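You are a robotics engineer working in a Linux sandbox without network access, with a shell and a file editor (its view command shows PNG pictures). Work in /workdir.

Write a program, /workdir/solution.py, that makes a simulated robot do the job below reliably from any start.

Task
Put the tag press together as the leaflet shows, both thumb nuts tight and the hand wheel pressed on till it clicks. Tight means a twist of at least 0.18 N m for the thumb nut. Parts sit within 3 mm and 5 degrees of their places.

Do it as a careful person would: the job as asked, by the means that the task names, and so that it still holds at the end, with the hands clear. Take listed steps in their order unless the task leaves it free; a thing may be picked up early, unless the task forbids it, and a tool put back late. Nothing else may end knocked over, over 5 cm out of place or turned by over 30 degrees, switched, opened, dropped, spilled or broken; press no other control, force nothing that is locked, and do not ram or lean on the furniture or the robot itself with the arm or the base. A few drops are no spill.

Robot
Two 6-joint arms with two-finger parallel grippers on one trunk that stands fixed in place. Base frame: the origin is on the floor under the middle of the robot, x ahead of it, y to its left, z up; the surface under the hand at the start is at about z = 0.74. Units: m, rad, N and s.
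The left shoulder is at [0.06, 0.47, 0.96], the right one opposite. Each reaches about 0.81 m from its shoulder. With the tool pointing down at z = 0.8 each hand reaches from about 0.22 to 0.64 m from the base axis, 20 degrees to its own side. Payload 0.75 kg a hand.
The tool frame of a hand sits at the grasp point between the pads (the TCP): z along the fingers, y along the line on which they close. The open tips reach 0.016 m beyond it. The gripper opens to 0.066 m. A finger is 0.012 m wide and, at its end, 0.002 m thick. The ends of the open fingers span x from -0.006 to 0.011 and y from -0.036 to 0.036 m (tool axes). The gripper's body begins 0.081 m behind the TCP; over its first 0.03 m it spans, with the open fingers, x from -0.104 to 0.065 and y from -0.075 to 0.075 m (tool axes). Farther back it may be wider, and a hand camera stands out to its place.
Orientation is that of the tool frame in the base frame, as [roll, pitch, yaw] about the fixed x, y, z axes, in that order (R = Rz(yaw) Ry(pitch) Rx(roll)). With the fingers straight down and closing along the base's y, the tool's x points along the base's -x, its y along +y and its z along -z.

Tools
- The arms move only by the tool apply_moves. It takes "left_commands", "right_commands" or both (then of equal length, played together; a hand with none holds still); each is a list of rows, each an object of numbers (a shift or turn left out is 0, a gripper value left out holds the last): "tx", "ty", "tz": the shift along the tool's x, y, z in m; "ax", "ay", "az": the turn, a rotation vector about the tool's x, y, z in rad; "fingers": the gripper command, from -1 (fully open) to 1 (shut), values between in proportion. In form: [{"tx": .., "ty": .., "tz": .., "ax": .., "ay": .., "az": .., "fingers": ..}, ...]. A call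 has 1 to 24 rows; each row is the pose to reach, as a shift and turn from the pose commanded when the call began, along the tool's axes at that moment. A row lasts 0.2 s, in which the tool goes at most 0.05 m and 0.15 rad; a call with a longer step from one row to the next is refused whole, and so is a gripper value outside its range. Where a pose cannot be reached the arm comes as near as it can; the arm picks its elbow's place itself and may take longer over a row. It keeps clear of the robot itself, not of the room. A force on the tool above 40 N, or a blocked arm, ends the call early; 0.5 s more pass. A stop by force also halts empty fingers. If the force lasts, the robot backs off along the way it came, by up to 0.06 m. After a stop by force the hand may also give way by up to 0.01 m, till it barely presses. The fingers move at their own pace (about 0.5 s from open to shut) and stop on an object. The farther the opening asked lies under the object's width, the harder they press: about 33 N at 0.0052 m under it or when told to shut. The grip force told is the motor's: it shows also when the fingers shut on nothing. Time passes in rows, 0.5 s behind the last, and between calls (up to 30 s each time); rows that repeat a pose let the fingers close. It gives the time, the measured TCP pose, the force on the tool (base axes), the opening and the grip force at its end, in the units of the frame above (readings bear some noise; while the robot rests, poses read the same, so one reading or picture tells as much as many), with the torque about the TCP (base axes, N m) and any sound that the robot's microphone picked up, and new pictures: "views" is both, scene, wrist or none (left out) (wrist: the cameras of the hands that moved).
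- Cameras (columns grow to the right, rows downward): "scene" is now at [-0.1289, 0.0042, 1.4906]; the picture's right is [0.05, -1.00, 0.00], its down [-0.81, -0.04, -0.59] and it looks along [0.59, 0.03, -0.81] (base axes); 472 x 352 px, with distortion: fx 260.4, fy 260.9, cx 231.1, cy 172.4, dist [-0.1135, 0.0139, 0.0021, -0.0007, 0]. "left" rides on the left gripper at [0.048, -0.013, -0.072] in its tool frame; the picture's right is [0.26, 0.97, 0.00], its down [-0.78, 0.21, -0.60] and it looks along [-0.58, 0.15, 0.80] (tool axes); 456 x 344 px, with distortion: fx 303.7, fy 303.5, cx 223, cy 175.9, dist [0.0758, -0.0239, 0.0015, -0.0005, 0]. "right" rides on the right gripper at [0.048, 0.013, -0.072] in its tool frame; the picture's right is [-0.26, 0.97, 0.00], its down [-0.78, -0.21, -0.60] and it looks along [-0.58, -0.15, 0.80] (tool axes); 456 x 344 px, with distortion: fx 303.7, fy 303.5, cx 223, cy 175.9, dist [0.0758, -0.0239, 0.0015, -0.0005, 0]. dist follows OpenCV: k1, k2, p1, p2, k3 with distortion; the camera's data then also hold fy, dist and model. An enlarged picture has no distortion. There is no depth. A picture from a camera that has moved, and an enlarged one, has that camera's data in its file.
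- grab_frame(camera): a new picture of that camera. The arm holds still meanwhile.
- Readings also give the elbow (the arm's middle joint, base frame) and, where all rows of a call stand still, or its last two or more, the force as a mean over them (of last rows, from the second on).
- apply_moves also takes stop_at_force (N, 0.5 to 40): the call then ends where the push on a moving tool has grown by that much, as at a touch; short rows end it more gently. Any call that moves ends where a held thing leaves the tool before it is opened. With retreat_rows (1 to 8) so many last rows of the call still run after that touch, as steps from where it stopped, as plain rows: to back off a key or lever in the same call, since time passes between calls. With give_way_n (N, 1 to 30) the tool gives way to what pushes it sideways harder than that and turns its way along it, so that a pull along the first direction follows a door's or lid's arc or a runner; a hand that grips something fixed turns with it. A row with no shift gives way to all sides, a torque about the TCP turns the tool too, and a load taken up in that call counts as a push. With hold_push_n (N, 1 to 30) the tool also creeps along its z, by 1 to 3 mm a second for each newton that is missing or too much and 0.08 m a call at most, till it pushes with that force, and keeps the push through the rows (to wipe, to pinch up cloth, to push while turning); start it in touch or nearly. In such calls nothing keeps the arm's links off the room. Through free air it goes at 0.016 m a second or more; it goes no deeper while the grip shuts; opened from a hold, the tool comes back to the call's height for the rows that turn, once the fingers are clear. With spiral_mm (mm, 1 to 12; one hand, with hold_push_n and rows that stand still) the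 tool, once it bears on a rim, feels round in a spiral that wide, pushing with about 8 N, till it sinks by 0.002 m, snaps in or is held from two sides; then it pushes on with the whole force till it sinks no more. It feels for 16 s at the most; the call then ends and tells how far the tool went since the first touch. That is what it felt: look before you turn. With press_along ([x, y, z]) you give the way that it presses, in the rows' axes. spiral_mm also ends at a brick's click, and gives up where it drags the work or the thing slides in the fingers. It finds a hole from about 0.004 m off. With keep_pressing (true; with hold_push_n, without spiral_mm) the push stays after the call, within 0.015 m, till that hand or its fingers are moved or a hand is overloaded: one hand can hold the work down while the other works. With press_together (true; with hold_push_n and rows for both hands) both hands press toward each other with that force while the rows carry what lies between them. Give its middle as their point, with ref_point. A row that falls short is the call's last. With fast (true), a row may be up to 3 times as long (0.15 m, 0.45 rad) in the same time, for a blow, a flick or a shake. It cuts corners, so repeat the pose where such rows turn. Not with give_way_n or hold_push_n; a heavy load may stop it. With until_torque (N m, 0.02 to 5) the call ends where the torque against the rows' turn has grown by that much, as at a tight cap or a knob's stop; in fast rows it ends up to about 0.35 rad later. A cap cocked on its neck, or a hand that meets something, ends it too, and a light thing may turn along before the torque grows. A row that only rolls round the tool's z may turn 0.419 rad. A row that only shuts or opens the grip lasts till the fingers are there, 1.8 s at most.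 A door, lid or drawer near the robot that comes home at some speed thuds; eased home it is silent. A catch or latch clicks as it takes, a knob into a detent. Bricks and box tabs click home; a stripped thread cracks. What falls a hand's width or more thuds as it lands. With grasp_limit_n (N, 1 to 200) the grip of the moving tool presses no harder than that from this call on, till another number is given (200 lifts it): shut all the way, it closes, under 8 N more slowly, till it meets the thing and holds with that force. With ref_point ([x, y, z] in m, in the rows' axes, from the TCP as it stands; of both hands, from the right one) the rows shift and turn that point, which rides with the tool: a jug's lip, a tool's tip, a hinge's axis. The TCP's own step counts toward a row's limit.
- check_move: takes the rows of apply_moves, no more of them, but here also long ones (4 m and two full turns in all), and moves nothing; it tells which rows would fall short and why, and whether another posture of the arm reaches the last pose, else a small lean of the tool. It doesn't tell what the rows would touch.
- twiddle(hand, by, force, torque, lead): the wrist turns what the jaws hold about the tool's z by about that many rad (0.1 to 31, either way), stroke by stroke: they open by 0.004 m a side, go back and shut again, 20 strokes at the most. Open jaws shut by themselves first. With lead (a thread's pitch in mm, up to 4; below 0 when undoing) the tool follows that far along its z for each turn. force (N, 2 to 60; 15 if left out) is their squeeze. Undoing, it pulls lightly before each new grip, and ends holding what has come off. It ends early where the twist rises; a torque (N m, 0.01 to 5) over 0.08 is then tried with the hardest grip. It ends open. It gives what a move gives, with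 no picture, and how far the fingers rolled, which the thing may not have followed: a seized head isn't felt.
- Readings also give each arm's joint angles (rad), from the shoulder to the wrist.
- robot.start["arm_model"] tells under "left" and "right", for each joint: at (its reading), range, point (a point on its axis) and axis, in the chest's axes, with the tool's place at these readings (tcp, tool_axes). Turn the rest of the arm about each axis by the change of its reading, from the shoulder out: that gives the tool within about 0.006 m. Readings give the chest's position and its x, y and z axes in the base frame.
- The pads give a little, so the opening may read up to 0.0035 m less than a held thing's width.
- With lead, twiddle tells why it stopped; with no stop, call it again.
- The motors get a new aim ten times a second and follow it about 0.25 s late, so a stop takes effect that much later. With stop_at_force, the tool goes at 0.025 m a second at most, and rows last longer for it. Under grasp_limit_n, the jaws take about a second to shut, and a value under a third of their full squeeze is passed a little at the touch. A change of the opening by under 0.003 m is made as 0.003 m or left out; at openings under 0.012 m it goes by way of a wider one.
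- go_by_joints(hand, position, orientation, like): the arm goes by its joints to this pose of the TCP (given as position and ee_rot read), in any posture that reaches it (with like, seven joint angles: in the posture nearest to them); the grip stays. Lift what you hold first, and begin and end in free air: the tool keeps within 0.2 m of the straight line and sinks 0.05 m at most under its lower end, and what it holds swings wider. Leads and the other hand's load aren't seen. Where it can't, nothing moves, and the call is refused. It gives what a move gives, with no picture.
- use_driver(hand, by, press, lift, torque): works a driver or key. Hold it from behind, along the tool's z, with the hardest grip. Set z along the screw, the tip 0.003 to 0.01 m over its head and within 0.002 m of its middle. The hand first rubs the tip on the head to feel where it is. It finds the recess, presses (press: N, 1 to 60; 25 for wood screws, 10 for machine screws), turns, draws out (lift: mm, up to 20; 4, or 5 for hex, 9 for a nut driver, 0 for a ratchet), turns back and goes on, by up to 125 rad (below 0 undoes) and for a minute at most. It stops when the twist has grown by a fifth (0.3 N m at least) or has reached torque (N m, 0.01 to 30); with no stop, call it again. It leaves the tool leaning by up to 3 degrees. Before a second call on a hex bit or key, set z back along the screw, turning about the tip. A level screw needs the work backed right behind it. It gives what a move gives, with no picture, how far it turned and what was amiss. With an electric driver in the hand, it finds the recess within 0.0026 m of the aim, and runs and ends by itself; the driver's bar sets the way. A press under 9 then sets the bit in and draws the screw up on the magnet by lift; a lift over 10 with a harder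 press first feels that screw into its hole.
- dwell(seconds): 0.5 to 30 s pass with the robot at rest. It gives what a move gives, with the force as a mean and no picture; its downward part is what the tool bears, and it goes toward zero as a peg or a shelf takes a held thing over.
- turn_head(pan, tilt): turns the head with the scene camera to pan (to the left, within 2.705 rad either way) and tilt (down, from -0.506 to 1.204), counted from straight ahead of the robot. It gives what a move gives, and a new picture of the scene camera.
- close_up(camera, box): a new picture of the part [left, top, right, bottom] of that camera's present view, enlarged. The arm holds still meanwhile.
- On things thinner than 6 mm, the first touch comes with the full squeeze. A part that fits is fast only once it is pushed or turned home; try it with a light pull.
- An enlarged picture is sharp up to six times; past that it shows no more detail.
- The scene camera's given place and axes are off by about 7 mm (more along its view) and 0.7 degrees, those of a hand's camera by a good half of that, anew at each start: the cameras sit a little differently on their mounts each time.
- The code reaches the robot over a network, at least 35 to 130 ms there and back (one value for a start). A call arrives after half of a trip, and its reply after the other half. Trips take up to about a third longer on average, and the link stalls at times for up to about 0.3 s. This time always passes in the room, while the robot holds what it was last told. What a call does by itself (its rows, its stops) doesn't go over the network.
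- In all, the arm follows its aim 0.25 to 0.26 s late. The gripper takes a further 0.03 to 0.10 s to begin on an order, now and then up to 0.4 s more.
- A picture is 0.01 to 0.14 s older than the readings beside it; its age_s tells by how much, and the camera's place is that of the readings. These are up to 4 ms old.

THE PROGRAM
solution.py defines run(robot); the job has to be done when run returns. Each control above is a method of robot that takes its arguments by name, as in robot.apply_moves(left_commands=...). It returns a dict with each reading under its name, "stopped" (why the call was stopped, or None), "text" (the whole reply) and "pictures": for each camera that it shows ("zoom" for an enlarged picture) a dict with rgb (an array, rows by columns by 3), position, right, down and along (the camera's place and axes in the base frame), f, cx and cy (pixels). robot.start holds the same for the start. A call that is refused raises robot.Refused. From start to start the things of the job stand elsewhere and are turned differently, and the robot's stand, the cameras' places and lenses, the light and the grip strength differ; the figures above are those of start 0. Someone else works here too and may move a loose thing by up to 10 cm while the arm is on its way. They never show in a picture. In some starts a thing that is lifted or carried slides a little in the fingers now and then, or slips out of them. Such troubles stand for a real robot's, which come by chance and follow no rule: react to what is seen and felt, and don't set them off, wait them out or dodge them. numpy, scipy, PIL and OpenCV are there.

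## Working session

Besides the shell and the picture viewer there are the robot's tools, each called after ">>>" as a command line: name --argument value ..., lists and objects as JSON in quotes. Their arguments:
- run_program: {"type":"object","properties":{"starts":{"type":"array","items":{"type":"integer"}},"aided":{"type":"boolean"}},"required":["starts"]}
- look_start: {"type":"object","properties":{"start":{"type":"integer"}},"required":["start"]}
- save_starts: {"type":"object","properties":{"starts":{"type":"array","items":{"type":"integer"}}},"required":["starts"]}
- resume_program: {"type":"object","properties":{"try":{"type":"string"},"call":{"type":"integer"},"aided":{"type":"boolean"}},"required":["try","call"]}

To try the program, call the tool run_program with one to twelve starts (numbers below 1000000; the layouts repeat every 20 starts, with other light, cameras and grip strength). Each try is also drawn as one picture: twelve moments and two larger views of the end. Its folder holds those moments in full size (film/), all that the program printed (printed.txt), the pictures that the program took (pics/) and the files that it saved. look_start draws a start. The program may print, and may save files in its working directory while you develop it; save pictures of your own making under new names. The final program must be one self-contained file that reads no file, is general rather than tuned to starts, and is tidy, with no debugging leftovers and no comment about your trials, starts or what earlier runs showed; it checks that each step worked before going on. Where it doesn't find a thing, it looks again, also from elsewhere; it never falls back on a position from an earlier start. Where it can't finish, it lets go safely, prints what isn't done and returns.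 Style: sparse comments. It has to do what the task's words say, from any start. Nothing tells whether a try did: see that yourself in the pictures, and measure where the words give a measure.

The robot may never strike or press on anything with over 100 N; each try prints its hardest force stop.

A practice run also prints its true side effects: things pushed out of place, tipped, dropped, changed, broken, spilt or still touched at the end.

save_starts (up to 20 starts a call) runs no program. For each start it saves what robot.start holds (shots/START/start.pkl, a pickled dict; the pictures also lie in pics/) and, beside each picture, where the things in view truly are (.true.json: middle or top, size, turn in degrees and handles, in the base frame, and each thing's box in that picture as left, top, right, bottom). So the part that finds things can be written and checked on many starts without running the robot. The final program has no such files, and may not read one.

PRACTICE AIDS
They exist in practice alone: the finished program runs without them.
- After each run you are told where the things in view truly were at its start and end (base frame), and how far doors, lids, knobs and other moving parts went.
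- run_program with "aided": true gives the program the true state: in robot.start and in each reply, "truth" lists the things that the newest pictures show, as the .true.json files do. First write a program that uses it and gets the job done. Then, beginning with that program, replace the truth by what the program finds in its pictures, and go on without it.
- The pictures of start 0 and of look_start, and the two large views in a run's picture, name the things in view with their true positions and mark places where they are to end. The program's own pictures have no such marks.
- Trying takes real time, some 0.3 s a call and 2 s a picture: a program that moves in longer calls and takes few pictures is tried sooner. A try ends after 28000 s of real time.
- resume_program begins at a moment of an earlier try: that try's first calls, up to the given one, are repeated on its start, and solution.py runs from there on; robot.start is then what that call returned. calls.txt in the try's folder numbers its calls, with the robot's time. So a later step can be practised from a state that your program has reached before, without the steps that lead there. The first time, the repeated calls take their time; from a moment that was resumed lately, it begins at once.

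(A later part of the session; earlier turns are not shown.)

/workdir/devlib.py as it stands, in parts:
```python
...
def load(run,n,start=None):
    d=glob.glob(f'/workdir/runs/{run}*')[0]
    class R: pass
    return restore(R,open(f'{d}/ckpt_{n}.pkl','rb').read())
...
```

```bash
cd /workdir && cat > tmp/endcheck.py <<'E'
import numpy as np
# true end positions (mm) as told after run 063: bearings, blocks, black, steel, bed, bridge, nuts, wheel
D={
112:dict(bear=[(450,84,796),(450,-2,796)],block=[(450,84,835),(450,-3,835)],black=(450,40,785),steel=(450,31,821),bed=(451,40,803),bridge=(451,40,850),nut=[(470,-2,862),(430,83,862)],wheel=(451,-37,821),f0=(450,40)),
113:dict(bear=[(450,-17,796)],block=[(450,-17,835)],black=(450,-59,785),steel=(449,-69,821),bed=(450,-59,803),bridge=(451,-59,850),nut=[(469,-103,862),(430,-17,862)],wheel=(448,-137,821),f0=(450,-60)),
114:dict(bear=[(451,-17,796),(450,-103,796)],block=[(451,-17,835)],black=(450,-61,785),steel=(450,-70,821),bed=(452,-60,803),bridge=(450,-61,850),nut=[(470,-103,862),(431,-17,862)],wheel=(449,-138,821),f0=(450,-60)),
115:dict(bear=[(451,81,796),(453,-6,796)],block=[(451,81,835),(452,-5,835)],black=(452,38,785),steel=(452,28,821),bed=(452,37,803),bridge=(452,38,850),nut=[(472,-5,862),(431,80,862)],wheel=(453,-40,821),f0=(450,40)),
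116:dict(bear=[(450,-17,796),(451,-103,796)],block=[(451,-17,835)],black=(451,-60,785),steel=(451,-70,821),bed=(451,-60,803),bridge=(450,-60,850),nut=[(471,-103,862),(430,-17,862)],wheel=(451,-137,821),f0=(450,-60)),
117:dict(bear=[(502,-16,796),(502,-103,796)],block=[(503,-16,835)],black=(502,-58,785),steel=(502,-69,821),bed=(504,-59,803),bridge=(501,-60,850),nut=[(522,-103,862),(483,-16,862)],wheel=(501,-137,821),f0=(500,-60)),
118:dict(bear=[(501,-14,796),(500,-101,796)],block=[(501,-14,835),(499,-100,835)],black=(500,-57,785),steel=(500,-67,821),bed=(500,-57,803),bridge=(500,-57,850),nut=[(519,-101,862),(481,-14,862)],wheel=(499,-135,821),f0=(500,-60)),
119:dict(bear=[(400,33,796),(400,-53,796)],block=[(400,33,835)],black=(400,-11,785),steel=(400,-20,821),bed=(402,-10,803),bridge=(399,-10,850),nut=[(420,-53,862),(380,33,862)],wheel=(400,-87,821),f0=(400,-10)),
120:dict(bear=[(497,131,796),(490,45,796)],block=[(497,131,835),(491,45,835)],black=(494,88,785),steel=(493,78,821),bed=(495,88,803),bridge=(494,88,850),nut=[(510,44,862),(477,132,862)],wheel=(487,11,821),f0=(500,90)),
121:dict(bear=[(451,-15,796),(448,-102,796)],block=[(450,-15,835)],black=(449,-58,785),steel=(449,-68,821),bed=(449,-58,803),bridge=(449,-58,850),nut=[(468,-102,862),(430,-15,862)],wheel=(447,-136,821),f0=(450,-60)),
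122:dict(bear=[(450,-16,796),(449,-103,796)],block=[(450,-16,835)],black=(450,-60,785),steel=(450,-69,821),bed=(450,-59,803),bridge=(449,-60,850),nut=[(469,-103,862),(430,-16,862)],wheel=(449,-137,821),f0=(450,-60)),
123:dict(bear=[(504,-16,796),(504,-103,796)],block=[(503,-16,835)],black=(504,-59,785),steel=(504,-69,821),bed=(502,-59,803),bridge=(504,-59,850),nut=[(524,-103,862),(483,-17,862)],wheel=(503,-137,821),f0=(500,-60))}
P=dict(bear=[(0,43,796),(0,-43,796)],block=[(0,43,835),(0,-43,835)],black=[(0,0,785)],steel=[(0,-10,821)],bed=[(0,0,803)],bridge=[(0,0,850)],nut=[(20,-43,862),(-20,43,862)],wheel=[(0,-77.5,821)])
for s,d in D.items():
    a,b=np.array(d['nut'],float); c=(a+b)/2*[1,1,0]
    yaw=np.arctan2(*(a-b)[1::-1])-np.arctan2(-86,40)
    R=np.array([[np.cos(yaw),np.sin(yaw),0],[-np.sin(yaw),np.cos(yaw),0],[0,0,1]])
    e={k:max(np.linalg.norm(R@(np.array(p)-c)-q) for p,q in zip(np.atleast_2d(d[k]),P[k])) for k in P}
    w=max(e,key=e.get)
    print(s,'frame moved %.1f mm %.1f deg'%(np.linalg.norm(c[:2]-d['f0']),np.degrees(yaw)),'worst',w,'%.1f'%e[w],'bed %.1f'%e['bed'],'wheel-steel %.1f'%np.linalg.norm(np.subtract(d['wheel'],d['steel'])))
E
python3 tmp/endcheck.py
```

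```text
112 frame moved 0.5 mm 0.3 deg worst bed 1.1 bed 1.1 wheel-steel 68.0
113 frame moved 0.5 mm -0.6 deg worst bridge 1.8 bed 1.1 wheel-steel 68.0
114 frame moved 0.5 mm -0.6 deg worst bed 1.5 bed 1.5 wheel-steel 68.0
115 frame moved 2.9 mm 0.8 deg worst bear 1.0 bed 0.7 wheel-steel 68.0
116 frame moved 0.5 mm 0.5 deg worst block 0.9 bed 0.5 wheel-steel 67.0
117 frame moved 2.5 mm -0.8 deg worst black 1.6 bed 1.6 wheel-steel 68.0
118 frame moved 2.5 mm -1.3 deg worst bear 1.1 bed 0.5 wheel-steel 68.0
119 frame moved 0.0 mm 0.0 deg worst bed 2.0 bed 2.0 wheel-steel 67.0
120 frame moved 6.8 mm -4.4 deg worst bed 1.5 bed 1.5 wheel-steel 67.3
121 frame moved 1.8 mm -1.3 deg worst bear 1.1 bed 0.5 wheel-steel 68.0
122 frame moved 0.7 mm -0.8 deg worst steel 0.8 bed 0.7 wheel-steel 68.0
123 frame moved 3.5 mm 0.5 deg worst bed 1.8 bed 1.8 wheel-steel 68.0
```

```bash
cd /workdir && python3 - <<'E'
import glob,json,cv2,numpy as np
B={113:(450,-103),114:(450,-103),116:(451,-103),117:(502,-103),119:(400,-53),121:(448,-102),122:(449,-103),123:(504,-103)}
rows=[]
for s,(x,y) in B.items():
    p=np.array([x,y-10,835])/1000
    fs=sorted(glob.glob(f'runs/063_start{s}/pics/*_right.json'))
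    last=int(fs[-1].split('/')[-1][:3]); c=[]
    for f in fs:
        n=int(f.split('/')[-1][:3])
        if n<0.6*last: continue
        j=json.load(open(f)); d=p-j['position']; z=d@j['along']
        u,v=j['cx']+j['f']*(d@j['right'])/z, j['cy']+j['f']*(d@j['down'])/z
        if z>0 and 40<u<416 and 30<v<290: c.append((d[1]/np.linalg.norm(d)/np.linalg.norm(d)**.3,n,f,u,v))
    c=sorted(c,reverse=True)[:2]
    ims=[]
    for _,n,f,u,v in c:
        im=cv2.imread(f[:-4]+'png'); im=cv2.getRectSubPix(im,(200,170),(float(u),float(v)))
        im=cv2.resize(im,(380,323),interpolation=cv2.INTER_CUBIC); im=(255*(im/255.)**.65).astype(np.uint8)
        cv2.putText(im,f'{s} #{n}/{last}',(4,16),0,.55,(0,255,255),2); ims.append(im)
    while len(ims)<2: ims.append(np.zeros((323,380,3),np.uint8))
    rows.append(np.hstack(ims))
cv2.imwrite('tmp/a.png',np.vstack([np.hstack(rows[i:i+2]) for i in range(0,8,2)]))
E
```

```text
(no output)
```

View /workdir/tmp/a.png

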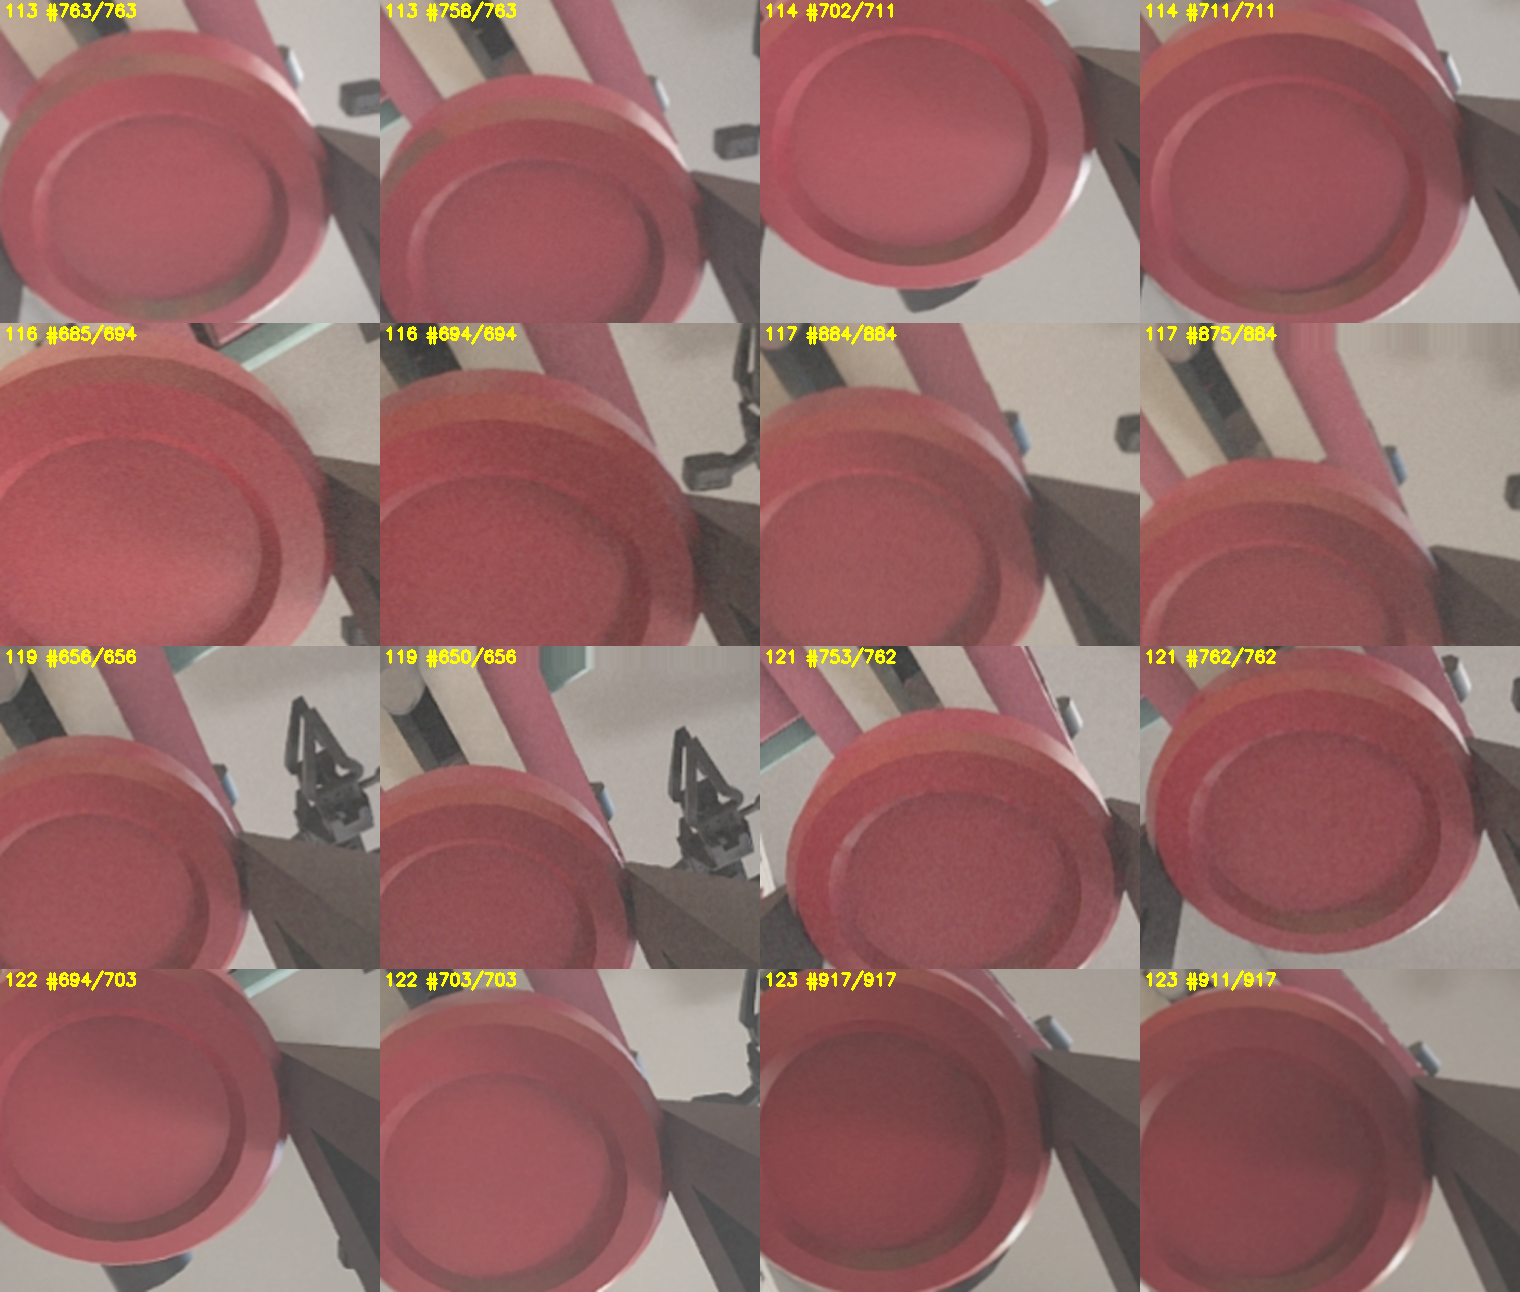

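```bash
cd /workdir && python3 - <<'E'
import glob,json,cv2,numpy as np
B={113:(450,-60),114:(450,-60),116:(451,-60),117:(502,-60),119:(400,-10),121:(449,-58),122:(449,-60),123:(504,-60)}
rows=[]
for s,(x,y) in B.items():
    fs=sorted(glob.glob(f'runs/063_start{s}/pics/*_zoom.json'))
    p=np.array([x,y,830])/1000; keep=[]
    for f in fs:
        j=json.load(open(f)); d=p-j['position']; z=d@j['along']
        u,v=j['cx']+j['f']*(d@j['right'])/z, j['cy']+j['f']*(d@j['down'])/z
        im=cv2.imread(f[:-4]+'png'); h,w=im.shape[:2]; r=j['f']*0.075/z
        if r<u<w-r and r*.6<v<h-r*.6:
            c=cv2.resize(cv2.getRectSubPix(im,(int(2*r),int(1.7*r)),(float(u),float(v))),(190,161),interpolation=cv2.INTER_AREA)
            c=(255*(c/255.)**.75).astype(np.uint8)
            cv2.putText(c,f"{s} #{f.split('/')[-1][:3]}",(2,12),0,.4,(0,255,255),1); keep.append(c)
    keep=keep[-8:]
    rows.append(np.hstack(keep))
cv2.imwrite('tmp/a.png',np.vstack(rows))
E
```

```text
(no output)
```

View /workdir/tmp/a.png

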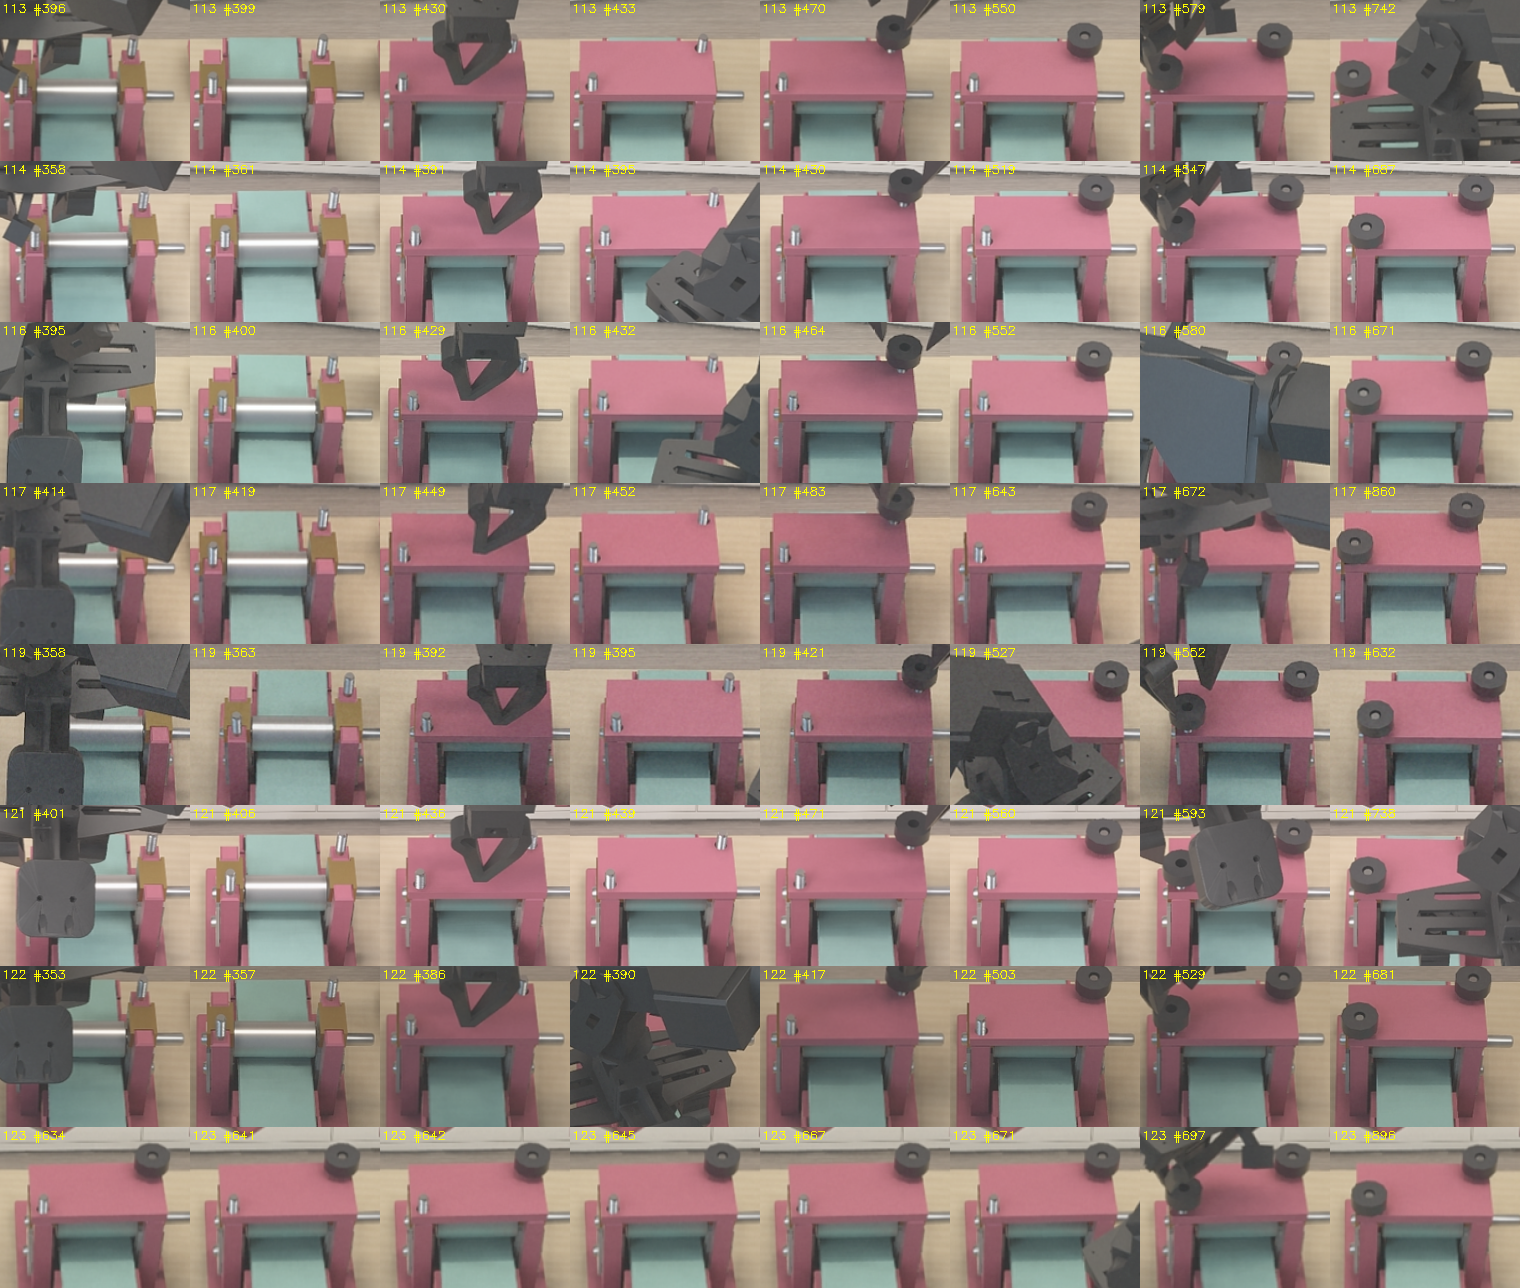

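```bash
cd /workdir && python3 - <<'E'
import glob,json,cv2,numpy as np
def crops(s,x,y):
    fs=sorted(glob.glob(f'runs/063_start{s}/pics/*_zoom.json'))
    p=np.array([x,y,820])/1000; keep=[]
    for f in fs:
        j=json.load(open(f)); d=p-j['position']; z=d@j['along']
        u,v=j['cx']+j['f']*(d@j['right'])/z, j['cy']+j['f']*(d@j['down'])/z
        im=cv2.imread(f[:-4]+'png'); h,w=im.shape[:2]; r=j['f']*0.09/z
        if r*.8<u<w-r*.8 and r*.6<v<h-r*.6:
            c=cv2.resize(cv2.getRectSubPix(im,(int(2*r),int(1.7*r)),(float(u),float(v))),(190,161),interpolation=cv2.INTER_AREA)
            c=(255*(c/255.)**.75).astype(np.uint8)
            cv2.putText(c,f"{s} #{f.split('/')[-1][:3]}",(2,12),0,.4,(0,255,255),1); keep.append(c)
    return keep
k=crops(123,504,-60)[:32]+crops(113,450,-60)[2:10]
while len(k)%8: k.append(0*k[0])
cv2.imwrite('tmp/a.png',np.vstack([np.hstack(k[i:i+8]) for i in range(0,len(k),8)]))
E
for s in 116 117 121 123; do echo $s; ls runs/063_start$s/pics | grep scene.png | tr '\n' ' '; echo; done; grep -il thud runs/063_*/calls.txt; head -3 runs/063_start117/calls.txt
```

```text
116
000_scene.png 006_scene.png 
117
000_scene.png 006_scene.png 
121
000_scene.png 006_scene.png 
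123
000_scene.png 006_scene.png 
1 1.2 s apply_moves
2 3.9 s apply_moves
3 5.1 s apply_moves
```

View /workdir/tmp/a.png

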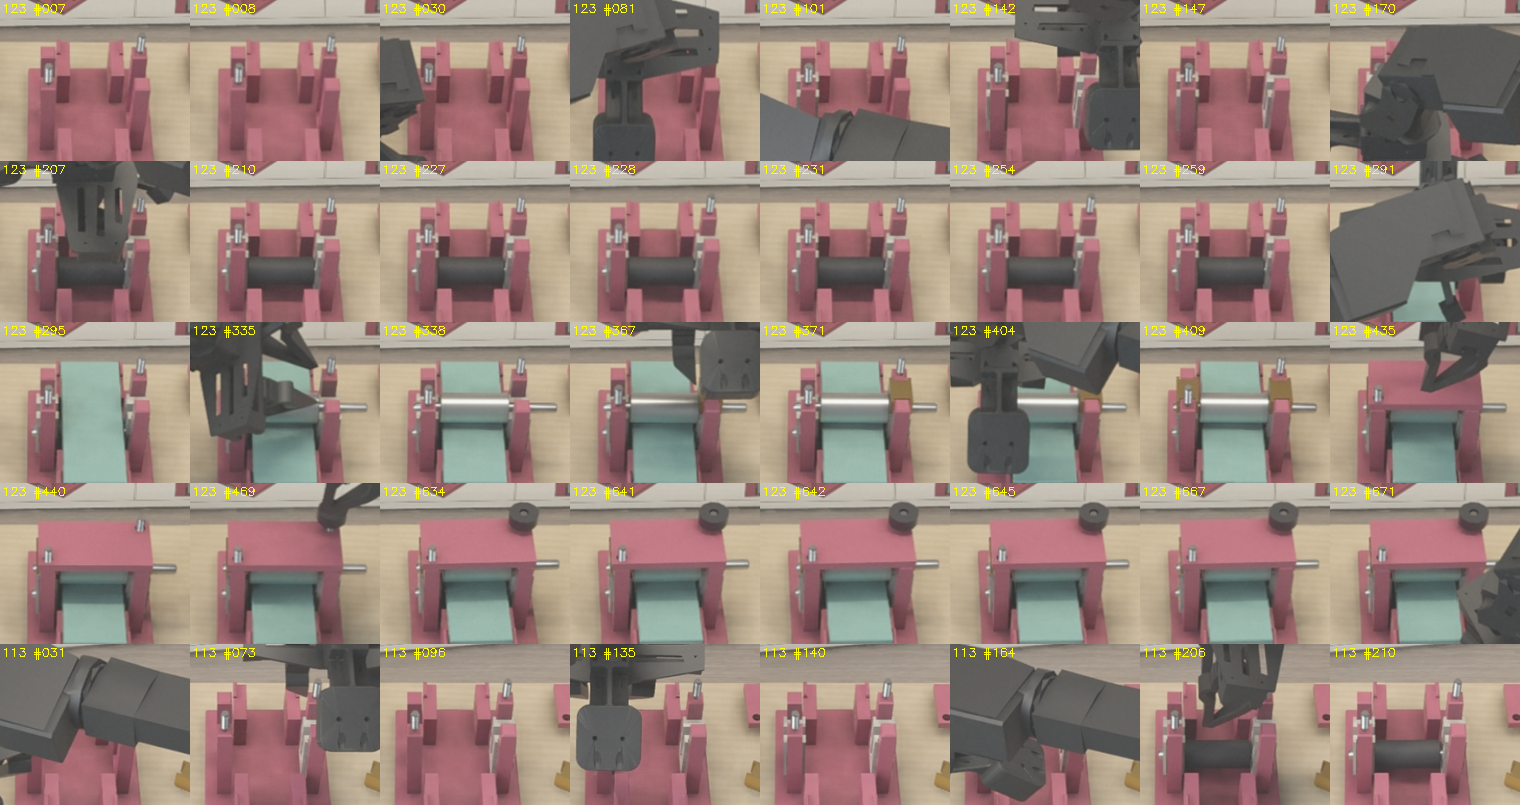

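```bash
cd /workdir && python3 - <<'E'
import glob,json,cv2,numpy as np
# top-down mosaics of each survey (runs of consecutive scene close-ups)
F={116:(450,-60),117:(500,-60),121:(450,-60),123:(500,-60)}
out=[]
for s,(x0,y0) in F.items():
    fs=sorted(glob.glob(f'runs/063_start{s}/pics/*_zoom.json')); ns=[int(f.split('/')[-1][:3]) for f in fs]
    groups=[[fs[0]]]
    for f,n,m in zip(fs[1:],ns[1:],ns):
        groups[-1].append(f) if n==m+1 else groups.append([f])
    groups=[g for g in groups if len(g)>=4]
    print(s,[(g[0].split('/')[-1][:3],len(g)) for g in groups])
    Y,X=np.meshgrid(np.linspace(y0+330,y0-370,500),np.linspace(x0+170,x0-220,280))
    P=np.stack([X,Y,0*X+750],-1)/1000; row=[]
    for g in groups[:3]:
        M=np.zeros((280,500,3),np.uint8)
        for f in g:
            j=json.load(open(f)); im=cv2.imread(f[:-4]+'png'); d=P-j['position']; z=d@j['along']
            u,v=j['cx']+j['f']*(d@j['right'])/z, j['cy']+j['f']*(d@j['down'])/z
            ok=(u>1)&(v>1)&(u<im.shape[1]-2)&(v<im.shape[0]-2)
            M[ok]=cv2.remap(im,u.astype('f'),v.astype('f'),cv2.INTER_LINEAR)[ok]
        cv2.putText(M,f"{s} #{g[0].split('/')[-1][:3]}",(2,16),0,.55,(0,255,255),2); row.append(M)
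    while len(row)<3: row.append(np.zeros((280,500,3),np.uint8))
    out.append(np.hstack(row))
cv2.imwrite('tmp/a.png',np.vstack(out))
E
```

```text
116 [('007', 4), ('293', 5)]
117 [('007', 4), ('304', 5)]
121 [('007', 4), ('340', 5)]
123 [('007', 4), ('227', 5), ('641', 5)]
```

View /workdir/tmp/a.png

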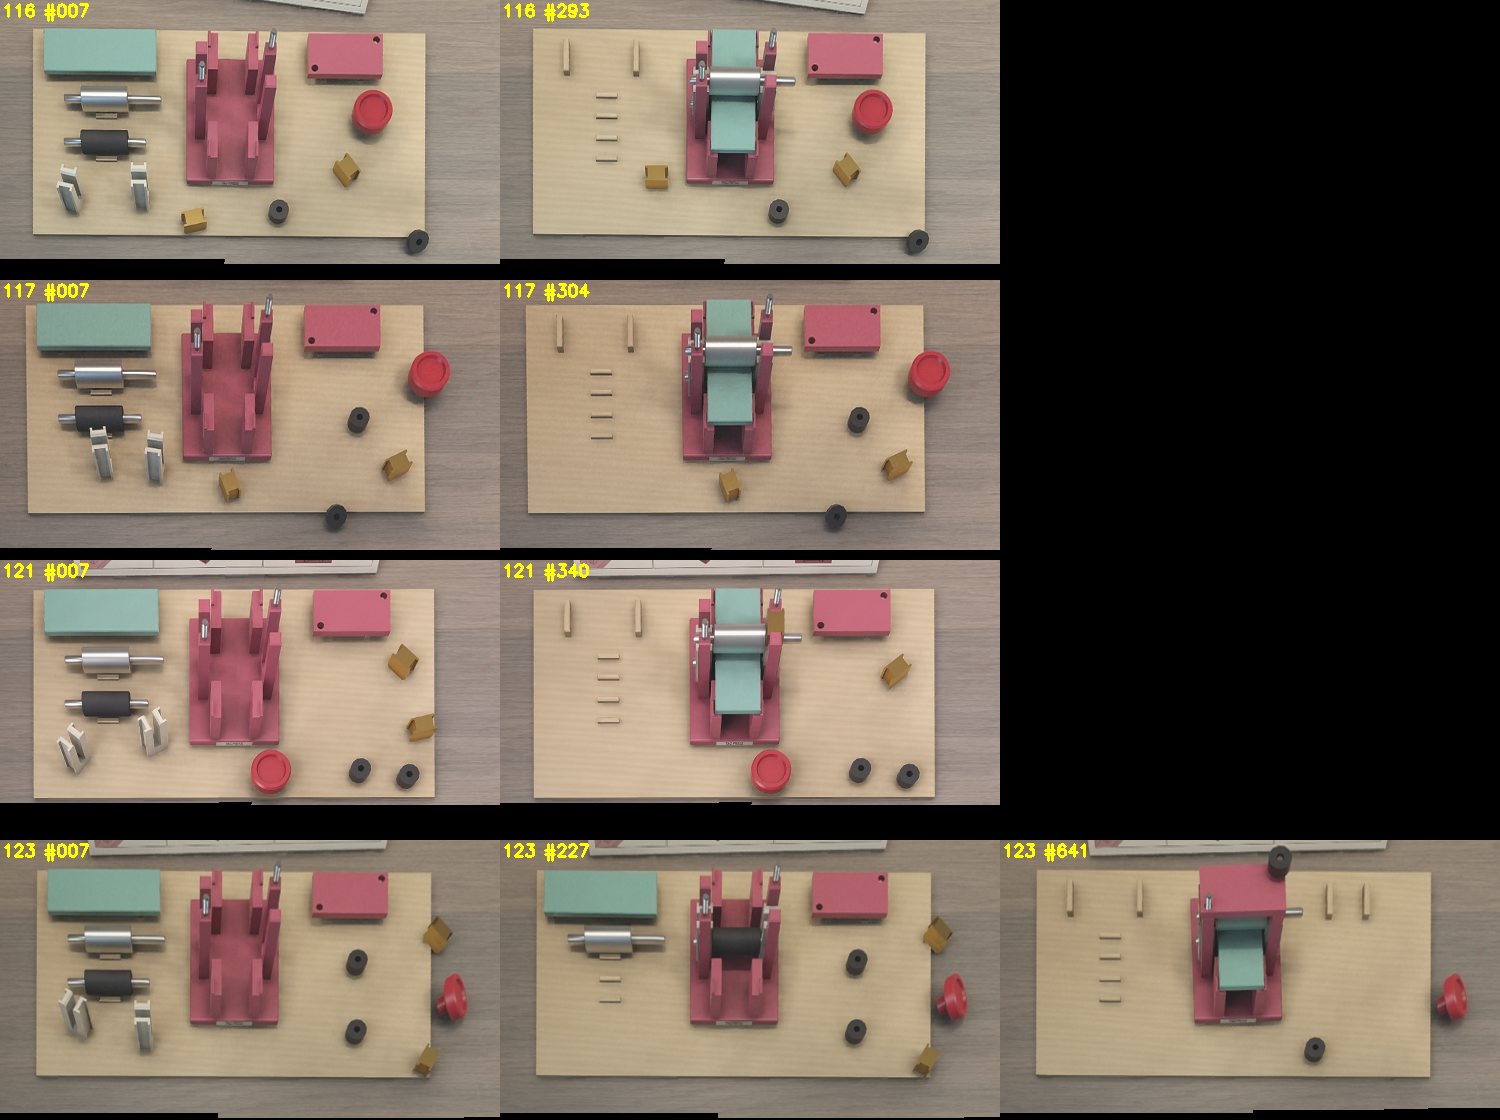

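```bash
cd /workdir && cmp solution.py runs/063_start123/solution.py && cmp solution.py tmp/final_b.py && echo identical; grep -nE "\bopen\(|pickle|imread|imwrite|np\.load|np\.save|truth|#dev|^import|^from" solution.py; grep -n "print(" solution.py
```

```text
identical
2:import cv2
3:import numpy as np
4:from scipy import ndimage
5:from scipy.spatial import ConvexHull
6:from scipy.spatial.transform import Rotation
2179:        print(f'A thumb nut is tight, at {pulls[-1]:.2f} N m.')
2282:                print(f'Trying again: {trouble}')
2293:                print(f'The hands are not yet clear: {trouble}')
2294:        print(f'Not finished: {undone}, and the steps after it are not done.' if undone else 'The press is assembled.')
```

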